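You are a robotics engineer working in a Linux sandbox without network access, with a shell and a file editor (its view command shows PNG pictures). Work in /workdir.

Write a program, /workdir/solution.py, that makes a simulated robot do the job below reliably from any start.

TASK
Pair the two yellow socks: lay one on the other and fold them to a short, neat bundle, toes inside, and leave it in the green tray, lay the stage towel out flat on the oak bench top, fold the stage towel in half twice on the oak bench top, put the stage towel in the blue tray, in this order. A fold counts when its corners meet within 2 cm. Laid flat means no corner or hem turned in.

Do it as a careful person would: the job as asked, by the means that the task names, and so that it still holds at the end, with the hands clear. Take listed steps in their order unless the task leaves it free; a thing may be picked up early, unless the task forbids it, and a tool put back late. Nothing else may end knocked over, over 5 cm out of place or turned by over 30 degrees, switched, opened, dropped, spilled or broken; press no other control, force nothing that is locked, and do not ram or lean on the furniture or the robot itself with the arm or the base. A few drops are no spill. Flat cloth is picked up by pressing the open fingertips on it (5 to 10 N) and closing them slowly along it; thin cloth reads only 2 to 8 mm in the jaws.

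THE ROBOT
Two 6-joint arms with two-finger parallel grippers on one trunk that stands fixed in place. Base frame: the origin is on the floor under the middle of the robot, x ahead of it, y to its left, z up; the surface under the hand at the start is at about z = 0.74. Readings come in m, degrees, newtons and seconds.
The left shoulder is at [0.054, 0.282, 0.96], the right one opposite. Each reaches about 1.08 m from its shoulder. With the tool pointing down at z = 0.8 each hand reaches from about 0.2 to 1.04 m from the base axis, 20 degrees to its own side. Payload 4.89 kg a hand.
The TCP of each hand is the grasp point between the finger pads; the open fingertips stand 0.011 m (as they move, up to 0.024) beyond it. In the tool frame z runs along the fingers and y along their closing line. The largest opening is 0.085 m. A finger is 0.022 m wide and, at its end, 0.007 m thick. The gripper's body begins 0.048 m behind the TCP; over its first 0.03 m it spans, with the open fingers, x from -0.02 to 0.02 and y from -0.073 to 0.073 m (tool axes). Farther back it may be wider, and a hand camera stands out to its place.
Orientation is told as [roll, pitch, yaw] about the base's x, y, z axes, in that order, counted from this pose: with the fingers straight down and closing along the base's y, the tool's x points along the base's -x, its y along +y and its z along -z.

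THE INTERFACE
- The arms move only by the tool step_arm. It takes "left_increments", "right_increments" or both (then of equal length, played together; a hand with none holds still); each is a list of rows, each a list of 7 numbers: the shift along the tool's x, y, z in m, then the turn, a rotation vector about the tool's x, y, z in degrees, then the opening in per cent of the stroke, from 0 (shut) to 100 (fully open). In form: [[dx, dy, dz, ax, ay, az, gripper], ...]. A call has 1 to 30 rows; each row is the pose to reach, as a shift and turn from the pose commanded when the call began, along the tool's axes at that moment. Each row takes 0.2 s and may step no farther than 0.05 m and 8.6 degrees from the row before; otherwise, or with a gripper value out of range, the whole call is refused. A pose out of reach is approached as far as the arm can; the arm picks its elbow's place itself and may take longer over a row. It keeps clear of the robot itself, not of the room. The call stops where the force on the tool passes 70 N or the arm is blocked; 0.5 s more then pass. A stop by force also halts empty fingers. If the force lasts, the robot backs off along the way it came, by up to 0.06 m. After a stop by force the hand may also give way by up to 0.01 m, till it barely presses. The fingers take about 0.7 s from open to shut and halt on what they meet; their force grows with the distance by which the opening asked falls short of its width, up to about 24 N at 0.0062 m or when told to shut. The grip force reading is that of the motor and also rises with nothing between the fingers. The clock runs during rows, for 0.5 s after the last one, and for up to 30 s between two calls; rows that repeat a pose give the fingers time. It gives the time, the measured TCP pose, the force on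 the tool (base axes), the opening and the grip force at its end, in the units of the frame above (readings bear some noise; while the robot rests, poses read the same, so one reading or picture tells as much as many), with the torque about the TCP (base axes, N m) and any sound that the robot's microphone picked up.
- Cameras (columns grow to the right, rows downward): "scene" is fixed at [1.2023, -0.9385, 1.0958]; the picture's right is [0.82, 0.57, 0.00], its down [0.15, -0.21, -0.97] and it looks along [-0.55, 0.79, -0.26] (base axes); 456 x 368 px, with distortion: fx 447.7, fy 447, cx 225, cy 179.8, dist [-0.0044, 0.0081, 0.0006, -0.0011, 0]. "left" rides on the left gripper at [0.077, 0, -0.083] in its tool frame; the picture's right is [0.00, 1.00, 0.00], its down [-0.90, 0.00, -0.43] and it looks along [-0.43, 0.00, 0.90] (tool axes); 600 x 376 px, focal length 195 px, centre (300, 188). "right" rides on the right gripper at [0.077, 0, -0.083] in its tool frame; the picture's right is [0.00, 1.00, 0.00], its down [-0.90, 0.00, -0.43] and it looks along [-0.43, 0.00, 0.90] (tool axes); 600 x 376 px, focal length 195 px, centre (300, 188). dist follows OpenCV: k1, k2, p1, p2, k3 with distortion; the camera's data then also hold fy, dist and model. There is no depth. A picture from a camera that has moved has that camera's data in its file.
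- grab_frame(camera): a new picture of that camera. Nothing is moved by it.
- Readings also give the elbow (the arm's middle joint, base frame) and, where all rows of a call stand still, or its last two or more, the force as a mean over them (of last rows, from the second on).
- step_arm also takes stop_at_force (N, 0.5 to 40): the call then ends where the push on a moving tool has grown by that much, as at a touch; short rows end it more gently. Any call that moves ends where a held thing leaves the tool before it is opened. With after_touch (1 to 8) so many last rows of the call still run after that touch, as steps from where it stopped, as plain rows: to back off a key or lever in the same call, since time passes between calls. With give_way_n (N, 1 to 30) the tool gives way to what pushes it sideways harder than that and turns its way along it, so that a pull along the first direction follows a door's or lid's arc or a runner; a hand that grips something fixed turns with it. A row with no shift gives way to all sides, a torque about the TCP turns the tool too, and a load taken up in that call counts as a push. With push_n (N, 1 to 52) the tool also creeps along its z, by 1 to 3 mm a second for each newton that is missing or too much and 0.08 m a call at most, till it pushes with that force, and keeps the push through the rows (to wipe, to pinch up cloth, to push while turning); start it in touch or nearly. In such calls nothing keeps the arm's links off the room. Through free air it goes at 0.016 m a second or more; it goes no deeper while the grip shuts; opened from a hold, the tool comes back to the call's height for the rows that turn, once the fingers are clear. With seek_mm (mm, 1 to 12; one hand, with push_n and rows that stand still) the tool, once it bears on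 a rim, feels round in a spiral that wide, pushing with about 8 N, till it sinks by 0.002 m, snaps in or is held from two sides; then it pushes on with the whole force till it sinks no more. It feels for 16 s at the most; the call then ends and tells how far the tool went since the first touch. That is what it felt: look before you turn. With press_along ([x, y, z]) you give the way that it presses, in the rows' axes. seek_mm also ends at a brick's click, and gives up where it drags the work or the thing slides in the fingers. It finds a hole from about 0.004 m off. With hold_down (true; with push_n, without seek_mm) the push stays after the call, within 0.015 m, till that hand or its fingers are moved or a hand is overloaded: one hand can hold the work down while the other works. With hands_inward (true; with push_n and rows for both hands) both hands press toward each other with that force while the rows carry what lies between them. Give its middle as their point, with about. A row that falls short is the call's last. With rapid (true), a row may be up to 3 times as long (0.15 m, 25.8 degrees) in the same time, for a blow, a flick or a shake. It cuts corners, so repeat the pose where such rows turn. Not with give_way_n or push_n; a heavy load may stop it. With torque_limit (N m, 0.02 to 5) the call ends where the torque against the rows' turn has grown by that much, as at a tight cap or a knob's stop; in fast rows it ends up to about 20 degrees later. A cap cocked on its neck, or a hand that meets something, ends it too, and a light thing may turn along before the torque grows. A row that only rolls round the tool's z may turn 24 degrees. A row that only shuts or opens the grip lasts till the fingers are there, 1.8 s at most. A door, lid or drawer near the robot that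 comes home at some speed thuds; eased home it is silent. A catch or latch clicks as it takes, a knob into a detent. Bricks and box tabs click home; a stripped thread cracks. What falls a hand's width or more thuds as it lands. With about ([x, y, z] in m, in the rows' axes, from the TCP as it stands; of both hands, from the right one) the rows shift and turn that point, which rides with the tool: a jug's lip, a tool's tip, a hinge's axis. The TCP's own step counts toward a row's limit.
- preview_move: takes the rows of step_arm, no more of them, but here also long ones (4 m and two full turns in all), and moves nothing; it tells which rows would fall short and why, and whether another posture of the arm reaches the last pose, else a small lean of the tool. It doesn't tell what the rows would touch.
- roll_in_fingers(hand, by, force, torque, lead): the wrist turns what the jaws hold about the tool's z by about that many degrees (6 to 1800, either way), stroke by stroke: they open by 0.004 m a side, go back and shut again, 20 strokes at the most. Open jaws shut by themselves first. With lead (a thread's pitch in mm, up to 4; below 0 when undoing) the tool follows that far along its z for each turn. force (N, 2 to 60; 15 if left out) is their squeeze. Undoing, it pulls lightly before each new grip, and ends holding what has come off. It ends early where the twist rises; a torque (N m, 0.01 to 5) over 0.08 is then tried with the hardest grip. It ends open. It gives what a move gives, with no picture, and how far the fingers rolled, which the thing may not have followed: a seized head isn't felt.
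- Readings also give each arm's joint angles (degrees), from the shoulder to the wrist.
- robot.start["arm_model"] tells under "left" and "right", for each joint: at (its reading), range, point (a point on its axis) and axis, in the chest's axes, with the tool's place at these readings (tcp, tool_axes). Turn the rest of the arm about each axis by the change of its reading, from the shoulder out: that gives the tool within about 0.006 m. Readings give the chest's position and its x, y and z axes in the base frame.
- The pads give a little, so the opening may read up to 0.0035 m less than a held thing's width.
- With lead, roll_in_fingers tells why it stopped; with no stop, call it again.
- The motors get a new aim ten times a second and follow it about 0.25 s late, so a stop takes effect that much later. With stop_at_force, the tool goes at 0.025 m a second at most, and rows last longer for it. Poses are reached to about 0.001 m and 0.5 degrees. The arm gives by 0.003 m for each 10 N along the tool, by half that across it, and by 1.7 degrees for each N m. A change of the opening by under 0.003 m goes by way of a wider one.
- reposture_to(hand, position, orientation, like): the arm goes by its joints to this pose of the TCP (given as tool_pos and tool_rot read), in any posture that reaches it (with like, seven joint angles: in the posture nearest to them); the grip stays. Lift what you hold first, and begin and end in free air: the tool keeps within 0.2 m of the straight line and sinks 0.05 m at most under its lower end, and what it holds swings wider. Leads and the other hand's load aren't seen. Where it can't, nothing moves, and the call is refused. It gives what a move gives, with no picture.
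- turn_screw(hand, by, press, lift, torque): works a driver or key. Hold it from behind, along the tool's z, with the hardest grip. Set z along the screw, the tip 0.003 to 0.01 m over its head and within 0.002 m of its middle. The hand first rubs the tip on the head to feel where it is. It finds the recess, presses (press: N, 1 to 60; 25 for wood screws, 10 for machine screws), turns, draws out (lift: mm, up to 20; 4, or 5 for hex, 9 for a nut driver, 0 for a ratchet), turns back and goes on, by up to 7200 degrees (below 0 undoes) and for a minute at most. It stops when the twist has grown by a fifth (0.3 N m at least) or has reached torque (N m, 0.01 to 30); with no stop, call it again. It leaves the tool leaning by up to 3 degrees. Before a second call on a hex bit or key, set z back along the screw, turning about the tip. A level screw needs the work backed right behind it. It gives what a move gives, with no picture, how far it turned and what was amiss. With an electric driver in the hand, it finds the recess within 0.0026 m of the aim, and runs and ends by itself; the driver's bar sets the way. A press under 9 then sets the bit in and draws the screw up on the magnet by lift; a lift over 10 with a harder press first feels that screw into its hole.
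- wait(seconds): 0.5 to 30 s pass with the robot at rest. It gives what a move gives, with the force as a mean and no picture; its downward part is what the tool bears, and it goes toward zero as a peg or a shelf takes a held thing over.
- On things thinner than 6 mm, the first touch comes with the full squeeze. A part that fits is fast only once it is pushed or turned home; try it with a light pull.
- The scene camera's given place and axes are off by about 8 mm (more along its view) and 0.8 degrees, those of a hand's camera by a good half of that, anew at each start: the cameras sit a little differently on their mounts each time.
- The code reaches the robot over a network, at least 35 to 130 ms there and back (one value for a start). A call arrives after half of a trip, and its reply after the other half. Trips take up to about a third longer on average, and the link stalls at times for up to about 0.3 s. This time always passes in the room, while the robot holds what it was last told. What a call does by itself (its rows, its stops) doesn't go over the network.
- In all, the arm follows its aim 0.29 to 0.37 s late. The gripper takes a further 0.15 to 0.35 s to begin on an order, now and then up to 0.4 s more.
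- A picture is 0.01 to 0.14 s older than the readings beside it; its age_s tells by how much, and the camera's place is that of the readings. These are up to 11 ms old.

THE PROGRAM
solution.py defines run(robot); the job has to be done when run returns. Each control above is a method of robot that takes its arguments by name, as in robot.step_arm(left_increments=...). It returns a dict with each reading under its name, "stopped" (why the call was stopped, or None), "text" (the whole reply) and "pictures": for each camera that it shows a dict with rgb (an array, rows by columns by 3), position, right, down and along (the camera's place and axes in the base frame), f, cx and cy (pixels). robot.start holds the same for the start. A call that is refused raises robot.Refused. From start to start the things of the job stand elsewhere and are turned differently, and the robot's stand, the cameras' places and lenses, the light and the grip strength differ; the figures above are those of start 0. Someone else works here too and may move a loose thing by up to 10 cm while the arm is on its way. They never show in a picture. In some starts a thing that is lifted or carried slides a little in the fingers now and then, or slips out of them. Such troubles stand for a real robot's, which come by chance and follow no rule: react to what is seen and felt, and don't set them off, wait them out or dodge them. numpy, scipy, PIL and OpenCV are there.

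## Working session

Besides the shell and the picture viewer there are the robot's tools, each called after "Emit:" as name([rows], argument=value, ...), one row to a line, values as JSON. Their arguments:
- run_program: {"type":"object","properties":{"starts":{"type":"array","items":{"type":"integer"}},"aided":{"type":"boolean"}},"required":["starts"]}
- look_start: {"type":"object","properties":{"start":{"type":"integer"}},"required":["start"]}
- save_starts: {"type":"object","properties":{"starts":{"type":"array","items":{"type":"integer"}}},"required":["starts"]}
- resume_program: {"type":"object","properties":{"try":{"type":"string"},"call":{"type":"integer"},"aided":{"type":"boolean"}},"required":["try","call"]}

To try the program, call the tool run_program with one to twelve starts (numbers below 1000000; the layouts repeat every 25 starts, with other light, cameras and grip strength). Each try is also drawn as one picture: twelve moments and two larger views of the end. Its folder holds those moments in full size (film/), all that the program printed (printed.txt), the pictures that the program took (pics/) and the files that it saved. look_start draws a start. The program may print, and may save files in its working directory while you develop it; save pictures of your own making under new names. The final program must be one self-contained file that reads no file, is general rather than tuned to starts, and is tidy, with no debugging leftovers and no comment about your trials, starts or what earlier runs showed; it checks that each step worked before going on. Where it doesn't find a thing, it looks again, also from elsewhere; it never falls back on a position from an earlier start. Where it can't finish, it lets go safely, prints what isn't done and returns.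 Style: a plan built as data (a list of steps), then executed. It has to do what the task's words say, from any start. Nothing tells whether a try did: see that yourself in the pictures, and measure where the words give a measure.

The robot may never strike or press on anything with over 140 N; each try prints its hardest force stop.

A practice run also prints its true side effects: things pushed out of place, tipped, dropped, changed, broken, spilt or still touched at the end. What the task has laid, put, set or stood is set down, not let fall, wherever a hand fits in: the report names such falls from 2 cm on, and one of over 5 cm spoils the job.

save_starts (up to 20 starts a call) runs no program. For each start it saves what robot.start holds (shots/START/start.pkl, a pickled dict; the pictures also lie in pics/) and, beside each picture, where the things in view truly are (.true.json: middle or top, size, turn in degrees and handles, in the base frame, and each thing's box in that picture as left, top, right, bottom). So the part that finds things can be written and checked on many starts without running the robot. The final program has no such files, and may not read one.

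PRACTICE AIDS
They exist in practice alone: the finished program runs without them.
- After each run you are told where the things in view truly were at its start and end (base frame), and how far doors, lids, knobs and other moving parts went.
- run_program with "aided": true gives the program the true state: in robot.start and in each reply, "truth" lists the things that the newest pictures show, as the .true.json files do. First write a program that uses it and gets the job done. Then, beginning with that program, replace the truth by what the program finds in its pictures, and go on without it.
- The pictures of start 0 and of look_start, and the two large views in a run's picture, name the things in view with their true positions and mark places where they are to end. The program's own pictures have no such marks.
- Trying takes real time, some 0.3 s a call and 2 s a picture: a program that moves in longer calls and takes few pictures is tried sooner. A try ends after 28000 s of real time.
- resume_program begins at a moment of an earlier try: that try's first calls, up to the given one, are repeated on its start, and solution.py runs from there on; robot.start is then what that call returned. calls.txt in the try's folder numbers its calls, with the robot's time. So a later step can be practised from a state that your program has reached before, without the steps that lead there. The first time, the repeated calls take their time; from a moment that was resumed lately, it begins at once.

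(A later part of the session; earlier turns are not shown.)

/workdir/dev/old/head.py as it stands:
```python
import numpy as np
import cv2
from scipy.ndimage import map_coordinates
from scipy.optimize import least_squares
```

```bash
    arms.move(*[{h: start[h].toward(goal[h], np.sin(t)).but(z=goal[h].z + (start[h].z - goal[h].z) * np.cos(t) ** 1.3) for h in HANDS}
                for t in np.radians([15, 35, 55, 70, 82, 89.9])], pace=0.025)
    peek(place, "held")  # dev
    place.release({hand: turned for hand in HANDS}, 0.012 + 0.004 * layers, max(tabs.values()) + 0.01)
    peek(place, "released")  # dev
    arms.move({h: p.but(xy=p.xy + (0, 0.12 * LEFTWARD[h]), z=0.9) for h, p in arms.pose.items()})
    return middle - turned * span / 4


FOLD_BACK = {1: 0.003, 2: 0.003}


def halve_towel(place):
    """Takes the near edge, draws the towel to the front of the bench, and lays that edge on the far one."""
    arms, sheet = place.arms, see_sheet(place)
    corners = {"left": sheet.corners[3], "right": sheet.corners[0]}
    sides = {hand: 180 - 90 * LEFTWARD[hand] for hand in HANDS}
    take_edge(place, corners, -sheet.axes[0], Bite(0.024, 0.038, 6), dict.fromkeys(HANDS, np.zeros(2)), sides, 1)
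    width, lane = dist(*(arms.pose[hand].xy for hand in HANDS)) - 0.002, free_middle(place, ("blue",)) - 0.005

    def both(x, height):
        return {h: Pose((x, lane + LEFTWARD[h] * width / 2), BENCH + height, sides[h]) for h in HANDS}

    arms.move(both(0.52, 0.05), both(0.43, 0.06), {"rows": 1}, both(0.49, 0.12), both(0.575, 0.19), {"rows": 1}, pace=0.025)
    drawn = {hand: pose.xy for hand, pose in both(0.43 - 0.015, 0).items()}
    place.expect(finish_fold(place, drawn, way(0), TOWEL_LENGTH, 1, 0.004), 0.34, BENCH + 0.007)


def towel_halved(place):
    excess = see_sheet(place).excess(HALF_LENGTH, TOWEL_WIDTH)
    return GOOD if excess.max() < 0.03 else BAD


def quarter_towel(place):
    """Lays the right edge of the halved towel on its left one, the left hand at the near corner."""
    arms, sheet = place.arms, see_sheet(place)
    ahead, leftward = sheet.axes
    corners = {"left": sheet.corners[0], "right": sheet.corners[1]}
    leans = {"left": ahead * 28, "right": np.zeros(2)}
    take_edge(place, corners, -leftward, Bite(0.028, 0.043, 6), leans, dict.fromkeys(HANDS, 180), 2)
    start = {hand: arms.pose[hand].but(lean=leans[hand]) for hand in HANDS}

    def both(along, height):
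        return {h: pose.but(xy=pose.xy + leftward * along, z=BENCH + height) for h, pose in start.items()}

    arms.move(both(-0.025, 0.018), {"rows": 1}, both(0.0, 0.06), both(0.045, 0.1), both(0.1, 0.115), {"rows": 1}, pace=0.02)
    drawn = {hand: pose.xy for hand, pose in both(-0.028, 0).items()}
    place.expect(finish_fold(place, drawn, leftward, TOWEL_WIDTH, 2), 0.33, BENCH + 0.012)


def towel_quartered(place):
    excess = see_sheet(place).excess(HALF_LENGTH, TOWEL_WIDTH / 2)
    return GOOD if excess.max() < 0.035 else BAD


def stow_towel(place):
    """Takes the packet by its four hems, which keeps the corners together, and lays it in the blue tray."""
    top, cloth = place.find("towel", 0.012)
    sheet = Sheet(top, cloth)
    grip = place.best((Grip("right", sheet.edge_point(1, 2, 0.54), sheet.axes[0], Bite(0.04, 0.055, roll), 1 - 2 * flip)
                       for roll, flip in product((8, 4), (0, 1))), 270)
    if not grip:
        raise Setback("no way to take the folded towel")
    place.hover(grip)
    place.confirm(grip, "towel", top, cloth)
    place.pinch([grip], BENCH + 0.004, 0.0065 if place.wary else 0.003)
    stow(place, grip, HALF_LENGTH, "blue", -1, 0.019)


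def towel_stowed(place):
    sheet = see_sheet(place)
    return GOOD if lies_in(place.boxes["blue"], sheet.outline) else BAD


# ---------------------------------------------------------------- the plan

Step = namedtuple("Step", "name action check")

PLAN = [
    Step("find the trays and the basket", find_boxes, boxes_known),
    Step("lay one sock on the other", stack_socks, socks_stacked),
    Step("fold the toes in", fold_toes, toes_folded),
    Step("fold the socks to a bundle", fold_heels, socks_bundled),
    Step("put the bundle in the green tray", stow_bundle, bundle_stowed),
    Step("lay the towel out flat", spread_towel, towel_flat),
    Step("fold the towel in half", halve_towel, towel_halved),
    Step("fold the towel in half again", quarter_towel, towel_quartered),
    Step("put the towel in the blue tray", stow_towel, towel_stowed),
]


def attempt(place, step):
    try:
        step.action(place)
        return step.check(place)
    except (Setback, place.robot.Refused) as trouble:
        print(f"{step.name}: {trouble}")
        log("TROUBLE", trouble)  # dev
        place.let_go()
        return None


def run(robot):
    place = Workplace(robot)
    place.towel_out = False
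    for index, step in enumerate(PLAN):
        tag(step.action.__name__)  # dev
        for tries in range(3):
            place.wary = tries == 0
            verdict = attempt(place, step)
            log("VERDICT", step.name, verdict)  # dev
            if verdict:
                break
        if verdict != GOOD:
            print("Not done:", "; ".join(step.name for step in PLAN[index:]))
            break
    place.stand_back()
E
cat > devkit.py <<'E'


# ---- development only
import os, pickle, time
_log = open("log.txt", "w")
def _f(v):
    if isinstance(v, np.ndarray): return np.round(v.astype(float), 3).tolist()
    if isinstance(v, (float, np.floating)): return round(float(v), 3)
    if isinstance(v, dict): return {k: _f(x) for k, x in v.items()}
    if isinstance(v, (list, tuple)): return [_f(x) for x in v]
    return v
def log(*a): print(*map(_f, a), file=_log, flush=True)
def start_no(): return int(os.getcwd().split("start")[-1].split("_")[0])
WATCH = 3000
_t = [time.time()]
def note(self, part, options):
    r = self.reading; now = time.time()
    f = lambda v, n=1: np.round(v, n).tolist()
    log(f"[{r['t']:.1f} +{now-_t[0]:.0f}] n{len(part)}", options or '', r["stopped"] or '', *[
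        f"{h[0]}: {f([*p.xy, p.z], 3)} s{p.side:.0f} l{f(p.lean, 0)} e{f((np.array(r[h+'_tool_pos']) - p.tcp()) * 1000)} F{f(self.force(h))} gap {self.gap(h)*1000:.1f}" for h, p in part[-1].items()])
    _t[0] = now
    extra = [l for l in r["text"].split("\n") if not l.startswith(("t:", "left_", "right_", "chest", "left joints", "right joints", "stopped in"))]
    if extra: log("   NOTE", extra)
_n = [0]
_tag = [""]
def things(t, name): return [x for x in t or [] if x["name"] == name]
def truth_line(t, say=""):
    for q in things(t, "stage towel" if "towel" in _tag[0] else "yellow sock"):
        C = np.array(q["corners"]); m = C[:, :2].mean(0); C = C[np.argsort([(heading(c[:2] - m) + 180) % 360 for c in C])]
        log("   TRUE", say, q["centre"], C, "top", q["top_z"], "sides", np.linalg.norm((np.roll(C, -1, 0) - C)[:, :2], axis=1))
def peek(place, say): truth_line(place.arms.reading.get("truth"), say)
def snap(place, cam, tag="", **more):
    r = place.robot.grab_frame(camera=cam)
    p = r["pictures"][cam]; _n[0] += 1
    pickle.dump(dict(p, truth=r.get("truth"), **more), open(f"v{_n[0]:03d}_{cam}_{tag}.pkl", "wb"))
    log("look", _n[0], cam, tag); truth_line(r.get("truth"))
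    return p
def _picture(self, hand):
    p = snap(self, hand, _tag[0], shift=self.cameras[hand].shift, oak=self.cameras[hand].oak, gap=self.arms.gap(hand), focus=self.focus)
    return {**p, "gap": self.arms.gap(hand)}
Workplace.picture = _picture
def tag(t): _tag[0] = t; log("==", t)
_run = run
def run(robot):
    import signal
    def _out(*a): raise KeyboardInterrupt("watchdog")
    signal.signal(signal.SIGALRM, _out); signal.alarm(WATCH)
    globals().get("main", _run)(robot)
E
cat > mk.sh <<'E'
#!/bin/sh
cd /workdir/dev; cat head.py motion.py vision.py socksee.py towelsee.py prim.py job.py devkit.py "$@" > ../solution.py; python3 -m py_compile ../solution.py
E
cat > ld.py <<'E'
import pickle,glob,sys
def log(*a): pass
exec(''.join(open('/workdir/dev/'+f).read() for f in ['head.py','motion.py','vision.py','socksee.py','towelsee.py','prim.py','job.py']))
E
tail -n +3 old/ld.py >> ld.py; ./mk.sh; python3 - <<'E'
exec(open('/workdir/dev/ld.py').read())
import time
for f in files('013*/v*basket*'):
    p,c=get(f); top=TopView(p,c,[(.55,1.05),(p['position'][1]-.3,p['position'][1]+.3)],.747); cl=parts_of(towel_in(top,'grey')[0]&(np.abs(top.grid[...,0]-.8)<.2)&(np.abs(top.grid[...,1]-p['position'][1]-.02)<.13))[0]
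    t=time.time(); print([(k.xy.round(2),k.mirror,round(heading(k.long)),round(heading(k.short))) for k in find_corners(top,cl,towel_in(top,'oak')[1])], short_edge(top,cl), time.time()-t)
E
```

```text
[(array([0.92, 0.15]), -1, 114, -156), (array([0.64, 0.16]), 1, 66, -24), (array([0.96, 0.31]), 1, -114, 156), (array([0.94, 0.27]), -1, 72, 162)] {'left': <__main__.Corner object at 0x7f4a507a62c0>, 'right': <__main__.Corner object at 0x7f4a5055f890>} 5.499852180480957
[(array([0.64, 0.26]), 1, 66, -24), (array([0.91, 0.25]), -1, 114, -156)] {'left': <__main__.Corner object at 0x7f4a5052a210>, 'right': <__main__.Corner object at 0x7f4a50528e60>} 5.257335424423218
[(array([0.64, 0.36]), 1, 66, -24), (array([0.91, 0.35]), -1, 114, -156), (array([0.96, 0.51]), 1, -120, 150)] {'left': <__main__.Corner object at 0x7f4a35eaec90>, 'right': <__main__.Corner object at 0x7f4a35eae450>} 5.739049196243286
[(array([0.64, 0.21]), 1, 66, -24), (array([0.92, 0.2 ]), -1, 114, -156)] {'left': <__main__.Corner object at 0x7f4a506e9490>, 'right': <__main__.Corner object at 0x7f4a35f0a670>} 5.625673532485962
```

```bash
cd /workdir; ls; ls dev; ls runs | tail -5; wc -l dev/*.py; cat dev/mk.sh
```

```text
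__pycache__
dev
pics
runs
shots
solution.py
start0
view
a.py
b.py
c1.py
cal.py
common.py
crop.py
devkit.py
e1.py
e10.py
e11.py
e2.py
e3.py
e4.py
e5.py
e6.py
e7.py
e8.py
e9.py
ex.py
head.py
job.py
lay.py
ld.py
lib0.py
mk.sh
mont.py
motion.py
o.py
old
pk.py
prim.py
queue.txt
socksee.py
sv.py
t1.py
t2.py
t3.py
towelsee.py
tv.py
vision.py
015_start84
016_start84
017_start84
018_start0
018_start1
    12 dev/a.py
    12 dev/b.py
    36 dev/c1.py
    39 dev/cal.py
    18 dev/common.py
    11 dev/crop.py
    48 dev/devkit.py
    20 dev/e1.py
    26 dev/e10.py
    32 dev/e11.py
    30 dev/e2.py
    32 dev/e3.py
    32 dev/e4.py
    34 dev/e5.py
    73 dev/e6.py
   108 dev/e7.py
   117 dev/e8.py
   134 dev/e9.py
    22 dev/ex.py
    10 dev/head.py
   519 dev/job.py
    23 dev/lay.py
    17 dev/ld.py
   186 dev/lib0.py
    12 dev/mont.py
   211 dev/motion.py
    20 dev/o.py
    12 dev/pk.py
   202 dev/prim.py
    72 dev/socksee.py
    13 dev/sv.py
    28 dev/t1.py
     9 dev/t2.py
    13 dev/t3.py
    90 dev/towelsee.py
    14 dev/tv.py
   173 dev/vision.py
  2460 total
#!/bin/sh
cd /workdir/dev; cat head.py motion.py vision.py socksee.py towelsee.py prim.py job.py devkit.py "$@" > ../solution.py; python3 -m py_compile ../solution.py
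```

```bash
cd /workdir/dev; cat head.py motion.py
```

```text
"""Pairs two socks into a bundle, lays a towel out flat, folds it twice, and puts both in their trays."""

from collections import Counter, namedtuple
from itertools import product

import cv2
import numpy as np
from scipy.ndimage import map_coordinates
from scipy.optimize import least_squares
from scipy.spatial.transform import Rotation
from scipy.spatial.transform import Rotation

HANDS = ("left", "right")
ARM_BASE = {"left": np.array([0.06, 0.42]), "right": np.array([0.06, -0.42])}
FULL_GAP = 0.085
BENCH = 0.74
BENCH_X = (0.5, 1.3)
LEFTWARD = {"left": 1, "right": -1}


class Setback(Exception):
    """A move or a grasp did not go as planned."""


# ---------------------------------------------------------------- geometry

def unit(v):
    return np.asarray(v, float) / max(np.linalg.norm(v), 1e-9)


def way(degrees):
    return np.array([np.cos(np.radians(degrees)), np.sin(np.radians(degrees))])


def heading(v):
    return float(np.degrees(np.arctan2(v[1], v[0])))


def wrap(degrees, period=360.0):
    return (degrees + period / 2) % period - period / 2


def left_of(v):
    return np.array([-v[1], v[0]])


def dist(a, b):
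    return float(np.linalg.norm(np.asarray(a) - np.asarray(b)))


class Pose:
    """A hand's pose, told by its fingertips.

    xy is the middle between the tips and z their lowest point. side is the heading of the camera's side of the
    hand, lean a level vector that points where the tips lean (its length in degrees), and gap the opening.
    """

    def __init__(self, xy, z, side=180.0, lean=(0.0, 0.0), gap=0.0):
        self.xy, self.z, self.side = np.array(xy, float), float(z), float(side)
        self.lean, self.gap = np.array(lean, float), float(gap)

    def but(self, **changes):
        return Pose(**{**vars(self), **changes})

    def toward(self, other, t):
        return Pose(**{k: v + (vars(other)[k] - v) * t for k, v in vars(self).items()})

    def axes(self):
        upright = np.column_stack([[*way(self.side), 0], [*way(self.side - 90), 0], [0, 0, -1]])
        return Rotation.from_rotvec([self.lean[1], -self.lean[0], 0], degrees=True).as_matrix() @ upright

    def tcp(self):
        axes = self.axes()
        length = np.sqrt(0.0572 ** 2 - (self.gap / 2 - 0.005) ** 2) * 0.93 - 0.0292
        corner = 0.011 * abs(axes[2, 0]) + (self.gap / 2 + 0.006) * abs(axes[2, 1])
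        return np.array([*self.xy, self.z + corner]) - axes[:, 2] * length

    @staticmethod
    def of(hand, tcp, axes, gap):
        lean = unit(axes[:2, 2]) * np.degrees(np.arccos(np.clip(-axes[2, 2], -1, 1)))
        upright = Rotation.from_rotvec([-lean[1], lean[0], 0], degrees=True).as_matrix() @ axes
        pose = Pose((0, 0), 0, wrist_side(hand, tcp[:2], heading(upright[:, 0])), lean, gap)
        shift = tcp - pose.tcp()
        return pose.but(xy=shift[:2], z=shift[2])


def arm_heading(hand, xy):
    """Heading of the upright plane in which the arm lies when its wrist is over xy."""
    span = np.asarray(xy) - ARM_BASE[hand]
    return heading(span) + (1 if hand == "left" else -1) * np.degrees(np.arcsin(0.134 / np.linalg.norm(span)))


def wrist_side(hand, xy, side):
    """The same heading, counted within the wrist's range of turn."""
    plane = arm_heading(hand, xy)
    return plane + (side - plane) % 360


def overreach(hand, pose):
    """How far the wrist lies beyond the comfortable length of upper arm and forearm."""
    along = pose.axes()[:, 2]
    wrist = pose.tcp() - 0.242 * along
    plane = way(arm_heading(hand, wrist[:2]))
    link = unit(np.cross(along, [*left_of(plane), 0]))
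    joint = wrist - 0.1 * link
    return np.hypot((joint[:2] - ARM_BASE[hand]) @ plane, joint[2] - 0.96) - 0.806


def in_reach(hand, pose, direction=None, most=48.0):
    """The pose, leaning just as much more as the arm needs to get there, up to most degrees in all."""
    if overreach(hand, pose) <= 0:
        return pose
    direction = unit(pose.xy - ARM_BASE[hand]) if direction is None else direction
    already = pose.lean @ direction
    low, high = 0.0, max(0.0, np.sqrt(max(0.0, most ** 2 - pose.lean @ pose.lean + already ** 2)) - already)
    for _ in range(12):
        middle = (low + high) / 2
        if overreach(hand, pose.but(lean=pose.lean + direction * middle)) > 0:
            low = middle
        else:
            high = middle
    return pose.but(lean=pose.lean + direction * high)


# ---------------------------------------------------------------- arms

class Arms:
    """Moves the hands through poses in the base frame and keeps the latest readings."""

    def __init__(self, robot):
        self.robot, self.reading = robot, robot.start
        self.pose, self.doubt = {}, {}
        for hand in HANDS:
            self.pose[hand] = self.measured(hand, min(FULL_GAP, self.gap(hand)))
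            self.doubt[hand] = 0

    def gap(self, hand):
        return self.reading[hand + "_finger_gap"]

    def holds(self, hand):
        return self.pose[hand].gap == 0 and self.gap(hand) > 0.0011

    def force(self, hand):
        return np.array(self.reading.get(hand + "_mean force", self.reading[hand + "_wrist_force"]))

    def measured(self, hand, gap):
        turn = Rotation.from_euler("xyz", self.reading[hand + "_tool_rot"], degrees=True).as_matrix()
        return Pose.of(hand, np.array(self.reading[hand + "_tool_pos"]), turn @ np.diag([-1.0, 1, -1]), gap)

    def rows(self, legs, pace):
        """Cuts legs ({hand: pose}, with an optional pace or count of rows) into rows that step_arm accepts."""
        now = {hand: self.pose[hand] for hand in HANDS if any(hand in leg for leg in legs)}
        rows = []
        for leg in legs:
            goal = {hand: leg.get(hand, now[hand]) for hand in now}
            count = max([leg.get("rows", 1)] + [
                int(np.ceil(dist([*now[h].xy, now[h].z], [*goal[h].xy, goal[h].z]) / leg.get("pace", pace) - 1e-6))
                for h in now])
            for _ in range(6):
                cut = [{h: in_reach(h, now[h].toward(goal[h], i / count)) for h in now} for i in range(count + 1)]
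                excess = max(max(dist(a[h].tcp(), b[h].tcp()) / 0.048,
                                 np.degrees(Rotation.from_matrix(a[h].axes().T @ b[h].axes()).magnitude()) / 8.3)
                             for a, b in zip(cut, cut[1:]) for h in now)
                if excess <= 1:
                    break
                count = int(np.ceil(count * min(excess, 8 if count < 10 else 1.5)))
            else:
                raise Setback("no smooth way to the pose")
            rows += cut[1:]
            now = goal
        return rows

    def increments(self, rows):
        arguments = {}
        for hand in rows[0]:
            origin, axes = self.pose[hand].tcp(), self.pose[hand].axes()
            arguments[hand + "_increments"] = [
                [*map(float, axes.T @ (row[hand].tcp() - origin)),
                 *map(float, Rotation.from_matrix(axes.T @ row[hand].axes()).as_rotvec(degrees=True)),
                 float(np.clip(row[hand].gap / FULL_GAP * 100, 0, 100))] for row in rows]
        return arguments

    def move(self, *legs, pace=0.045, **options):
        """Goes through the legs; a pace is the fingertips' travel in one row."""
        rows = self.rows(legs, pace)
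        while rows:
            count = min(30, self.under_half_turn(rows))
            part, rows = rows[:count], rows[count:]
            self.reading = self.robot.step_arm(**self.increments(part), **options)
            stopped = self.reading["stopped"] or ("out of reach" in self.reading["text"] and "out of reach")
            note(self, part, options)  # dev
            for hand, pose in part[-1].items():
                self.track(hand, pose, stopped, "push_n" in options)
            if stopped:
                raise Setback(stopped)

    def reaches(self, *legs):
        """Whether the arms get through these poses, clear of each other."""
        rows = [{hand: in_reach(hand, pose) for hand, pose in leg.items()} for leg in legs]
        return "short" not in self.robot.preview_move(**self.increments(rows))["text"]

    def under_half_turn(self, rows):
        for i, row in enumerate(rows):
            if any(abs(pose.side - self.pose[hand].side) > 165 for hand, pose in row.items()):
                return max(i, 1)
        return len(rows)

    def track(self, hand, asked, stopped, pushed):
        """Keeps the commanded pose, from which step_arm counts, also where the robot has changed it."""
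        seen = self.measured(hand, asked.gap)
        seen.side = asked.side + wrap(seen.side - asked.side)
        if stopped:
            seen.side = wrist_side(hand, seen.xy, seen.side)
            self.pose[hand], self.doubt[hand] = seen, 3
        elif pushed:
            self.pose[hand], self.doubt[hand] = asked.but(z=seen.z - 0.0003 * self.force(hand)[2]), 2
        elif self.doubt[hand] and np.linalg.norm(self.force(hand)) < 2.5:
            self.pose[hand] = asked.toward(seen, 0.6)
            self.doubt[hand] -= 1
        else:
            self.pose[hand] = asked
```

```bash
cd /workdir/dev; cat prim.py
```

```text
# ---------------------------------------------------------------- handling cloth

def hand_skin(pose):
    """Points on the outside of a gripper and its camera."""
    half, axes = pose.gap / 2, pose.axes()
    heights = np.arange(0, 0.125, 0.008)
    steps = [0, 0.035, 0.05, 0.065, 0.085, 0.12]
    wide = np.interp(heights, steps, [half + 0.008, half + 0.014, half + 0.028, max(half + 0.03, 0.055), 0.073, 0.073])
    deep = np.interp(heights, steps, [0.011, 0.011, 0.014, 0.02, 0.025, 0.04])
    points = [[a * d, b * w, 0.02 - h] for h, w, d in zip(heights, wide, deep)
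              for a in (-1, 1) for b in np.linspace(-1, 1, 9)]
    points += [[x, y, -0.068 + 0.45 * max(x - 0.077, 0)] for x in np.arange(0.03, 0.101, 0.007) for y in (-0.022, 0, 0.022)]
    return pose.tcp() + np.array(points) @ axes.T


Bite = namedtuple("Bite", "inset opening roll")


class Grip:
    """A way to take an edge: the inner finger pins the cloth while the outer one scoops the edge up against it.

    out points from the cloth across its edge, flip tells on which side the camera is, and lean is added to
    the bite's own roll.
    """

    def __init__(self, hand, edge, out, bite, flip, lean=(0.0, 0.0)):
        self.hand, self.edge, self.out, self.bite = hand, edge, out, bite
        start = Pose(edge + out * (bite.opening / 2 - bite.inset), BENCH, wrist_side(hand, edge, heading(out) + 90 * flip),
                     lean - out * bite.roll, bite.opening)
        along = left_of(out) * np.sign(left_of(out) @ (edge - ARM_BASE[hand]))
        self.open = in_reach(hand, start, along, 40)
        self.shut = self.open.but(xy=edge + out * (0.15 * bite.opening - bite.inset), gap=0.0)

    def room(self, boxes):
        return min(box.clearance(hand_skin(pose)) for box in boxes for pose in (self.open, self.shut))


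def facing(pose, out):
    """The camera's heading, nearest to the present one, at which the jaws close along out."""
    return pose.side + wrap(heading(out) + 90 - pose.side, 180)


class Workplace:
    """The robot at the bench: what it knows of the boxes there, and its ways to look at and handle cloth."""

    def __init__(self, robot):
        self.robot, self.arms = robot, Arms(robot)
        self.cameras = {hand: Camera() for hand in HANDS}
        self.boxes, self.middle = {}, 0.0
        self.focus, self.sight, self.pair = None, None, None
        self.wary = True

    # looking

    def picture(self, hand):
        return {**self.robot.grab_frame(camera=hand)["pictures"][hand], "gap": self.arms.gap(hand)}

    def parked(self, hand):
        return Pose((0.55, self.middle + 0.42 * LEFTWARD[hand]), 1.05, 180)

    def rise(self):
        if min(pose.z for pose in self.arms.pose.values()) < 0.85:
            return [{hand: pose.but(z=max(pose.z, 0.86)) for hand, pose in self.arms.pose.items()}]
        return []

    def stand_back(self):
        self.arms.move(*self.rise(), {hand: self.parked(hand) for hand in HANDS})

    def go_over(self, hand, spot, height, side=180.0, gap=0.0):
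        """Brings a hand's camera to that height over the spot, and the other hand out of the way."""
        other = HANDS[hand == "left"]
        viewpoint = Pose(np.array(spot) - way(side) * (0.077 - 0.16 * height), BENCH + height - 0.1, side, gap=gap)
        self.arms.move(*self.rise(), {hand: viewpoint, other: self.parked(other)}, {"rows": 1})

    def view(self, hand, spot, reach, z):
        window = ((max(spot[0] - reach, 0.53), min(spot[0] + reach, 1.085)), (spot[1] - reach, spot[1] + reach))
        return TopView(self.picture(hand), self.cameras[hand], window, z)

    def cloth_in(self, top, kind):
        """Where socks, the towel on the bench or the towel in its basket show in a view."""
        if kind == "socks":
            return top.coloured("sock")
        if kind == "heap":
            top.seen &= self.boxes["basket"].outside(top.grid) < -0.008
            return towel_in(top, "grey")[0]
        top.hide(self.boxes["basket"])
        return towel_in(top, "oak")[0]

    def expect(self, spot, height, z=BENCH + 0.003, lengthwise=False):
        """Notes where the next look should begin."""
        self.focus, self.sight = (np.array(spot, float), height, z, lengthwise), None

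    def find(self, kind, least):
        """A view that shows the cloth whole, and the cloth in it; it looks from elsewhere as long as needed."""
        if self.sight and self.sight[0] is self.arms.reading:
            return self.sight[1:]
        spot, height, z, lengthwise = self.focus
        elsewhere = [(0.8, self.middle + y) for y in (0.0, -0.35, 0.3)] if kind != "heap" else [spot + (0, 0.1)]
        best = None
        for _ in range(4):
            hand = "left" if spot[1] > 0.0 or kind == "heap" else "right"
            self.go_over(hand, spot, height, 180 - 90 * LEFTWARD[hand] * lengthwise)
            top = self.view(hand, spot, 0.36, z)
            cloth = self.cloth_in(top, kind)
            parts = [part for part in parts_of(cloth) if top.area(part) > least]
            if not parts and (best or not elsewhere):
                break
            if not parts:
                spot, height = np.array(elsewhere.pop(0)), 0.52
                continue
            cloth = np.any(parts[:2 if kind == "socks" else 1], axis=0)
            log("find", kind, spot, height, "area", top.area(cloth), "cut", top.cut_off(cloth))  # dev
            if best is None or top.cut_off(cloth) < best[0].cut_off(best[1]):
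                best = top, cloth
            if top.cut_off(cloth) < 0.12 or height > 0.5:
                break
            spot, height = top.grid[cloth].mean(axis=0), height + 0.08
        if best is None:
            raise Setback(f"no {kind} in sight")
        self.focus, self.sight = (best[0].grid[best[1]].mean(axis=0), height, z, lengthwise), (self.arms.reading, *best)
        return best

    def confirm(self, grip, kind, top, cloth):
        """Makes sure, from right above, that the cloth still lies where it was seen."""
        if not self.wary:
            return
        close = self.view(grip.hand, grip.edge, 0.08, top.z)
        differs = self.cloth_in(close, kind) != (top.at(cloth, close.grid) > 0.5)
        both = close.seen & (top.at(top.seen, close.grid) > 0.99) & (np.linalg.norm(close.grid - grip.edge, axis=-1) < 0.065)
        log("confirm", (differs & both).sum() / max(both.sum(), 1), close.area(both))  # dev
        if (differs & both).sum() > 0.2 * both.sum():
            raise Setback("the cloth has been moved")

    # handling

    def fits(self, grip):
        return overreach(grip.hand, grip.open) < 0.002 and grip.room(self.boxes.values()) > 0.004

    def best(self, grips, side):
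        """Of the grips that fit, the one with the most room, the least lean and the camera nearest to that side."""
        def cost(grip):
            return (np.linalg.norm(grip.open.lean + grip.out * grip.bite.roll) + 0.3 * abs(grip.open.side - side)
                    - 2 * grip.bite.roll - 1500 * min(grip.room(self.boxes.values()), 0.014))

        return min(filter(self.fits, grips), key=cost, default=None)

    def hover(self, *grips, z=0.86):
        goal = {hand: self.parked(hand) for hand in HANDS} | {grip.hand: grip.open.but(z=z) for grip in grips}
        self.arms.move(*self.rise(), goal, {"rows": 1})

    def pinch(self, grips, floor, least, force=7.0):
        """Presses the open fingertips down, closes them slowly, and checks that each holds at least so much."""
        def each(pose, z):
            return {grip.hand: getattr(grip, pose).but(z=z) for grip in grips}

        arms, z = self.arms, floor + 0.003
        arms.move(each("open", floor + 0.03), {**each("open", z), "pace": 0.014})
        if max(arms.force(grip.hand)[2] for grip in grips) > 16:
            raise Setback("the fingers met something above the cloth")
        wiggle = {hand: pose.but(side=pose.side + 1) for hand, pose in each("shut", z).items()}
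        arms.move({**each("open", z), "rows": 3}, {**each("shut", z), "rows": 6}, wiggle, each("shut", z), push_n=force)
        arms.move({**each("shut", z + 0.012), "rows": 2})
        if min(arms.gap(grip.hand) for grip in grips) < least:
            raise Setback("the pinch missed")

    def release(self, outs, opening, sweep, rise=0.002):
        """Opens the jaws a little and strokes the held edge down flat, outward, without pressing on it."""
        arms = self.arms
        if not all(arms.holds(hand) for hand in outs):
            raise Setback("the cloth has slipped out")
        start = {h: arms.pose[h].but(z=arms.pose[h].z + 0.00045 * max(arms.force(h)[2] - 1.5, 0), gap=opening) for h in outs}

        def each(along, up):
            return {h: pose.but(xy=pose.xy + outs[h] * along, z=pose.z + up) for h, pose in start.items()}

        arms.move({**each(opening / 2 - 0.002, 0), "rows": 3}, {"rows": 1}, {**each(sweep, rise), "rows": 3},
                  {**each(sweep + 0.005, 0.07), "rows": 3})

    def nudge(self, spot, shift, floor):
        """Slides flat cloth along under a shut fingertip."""
        hand = min(HANDS, key=lambda h: dist(spot, ARM_BASE[h]))
        other, pose = HANDS[hand == "left"], Pose(spot, floor + 0.003, wrist_side(hand, spot, 180))
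        pose = max((pose.but(side=side) for side in (180, 135, 225, 90, 270)), key=lambda p: min(0.015, *(
            box.clearance(hand_skin(in_reach(hand, p.but(xy=p.xy + s)))) for box in self.boxes.values() for s in (0, shift))))
        self.arms.move(*self.rise(), {hand: pose.but(z=0.86), other: self.parked(other)}, {hand: pose.but(z=floor + 0.03)},
                       {hand: pose, "pace": 0.014})
        self.arms.move({hand: pose, "rows": 3}, {hand: pose.but(xy=spot + shift)}, {"rows": 1}, pace=0.01, push_n=4.0)

    def let_go(self):
        """Sets down whatever the hands hold, and lifts them clear."""
        arms = self.arms
        held = {hand: arms.pose[hand] for hand in HANDS if arms.holds(hand)}
        if any(pose.z > BENCH + 0.05 for pose in held.values()):
            shift = (0.85, self.middle) - np.mean([pose.xy for pose in held.values()], axis=0)
            high = max(pose.z for pose in held.values()) + 0.03
            arms.move({h: p.but(xy=p.xy + shift - (0.25, 0), z=high) for h, p in held.items()}
                      | {h: self.parked(h) for h in HANDS if h not in held},
                      {h: p.but(xy=p.xy + shift, z=BENCH + 0.02) for h, p in held.items()})
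        opened = {hand: pose.but(gap=max(pose.gap, 0.03)) for hand, pose in arms.pose.items()}
        arms.move({**opened, "rows": 4}, {hand: pose.but(z=max(pose.z, 0.86)) for hand, pose in opened.items()})
```

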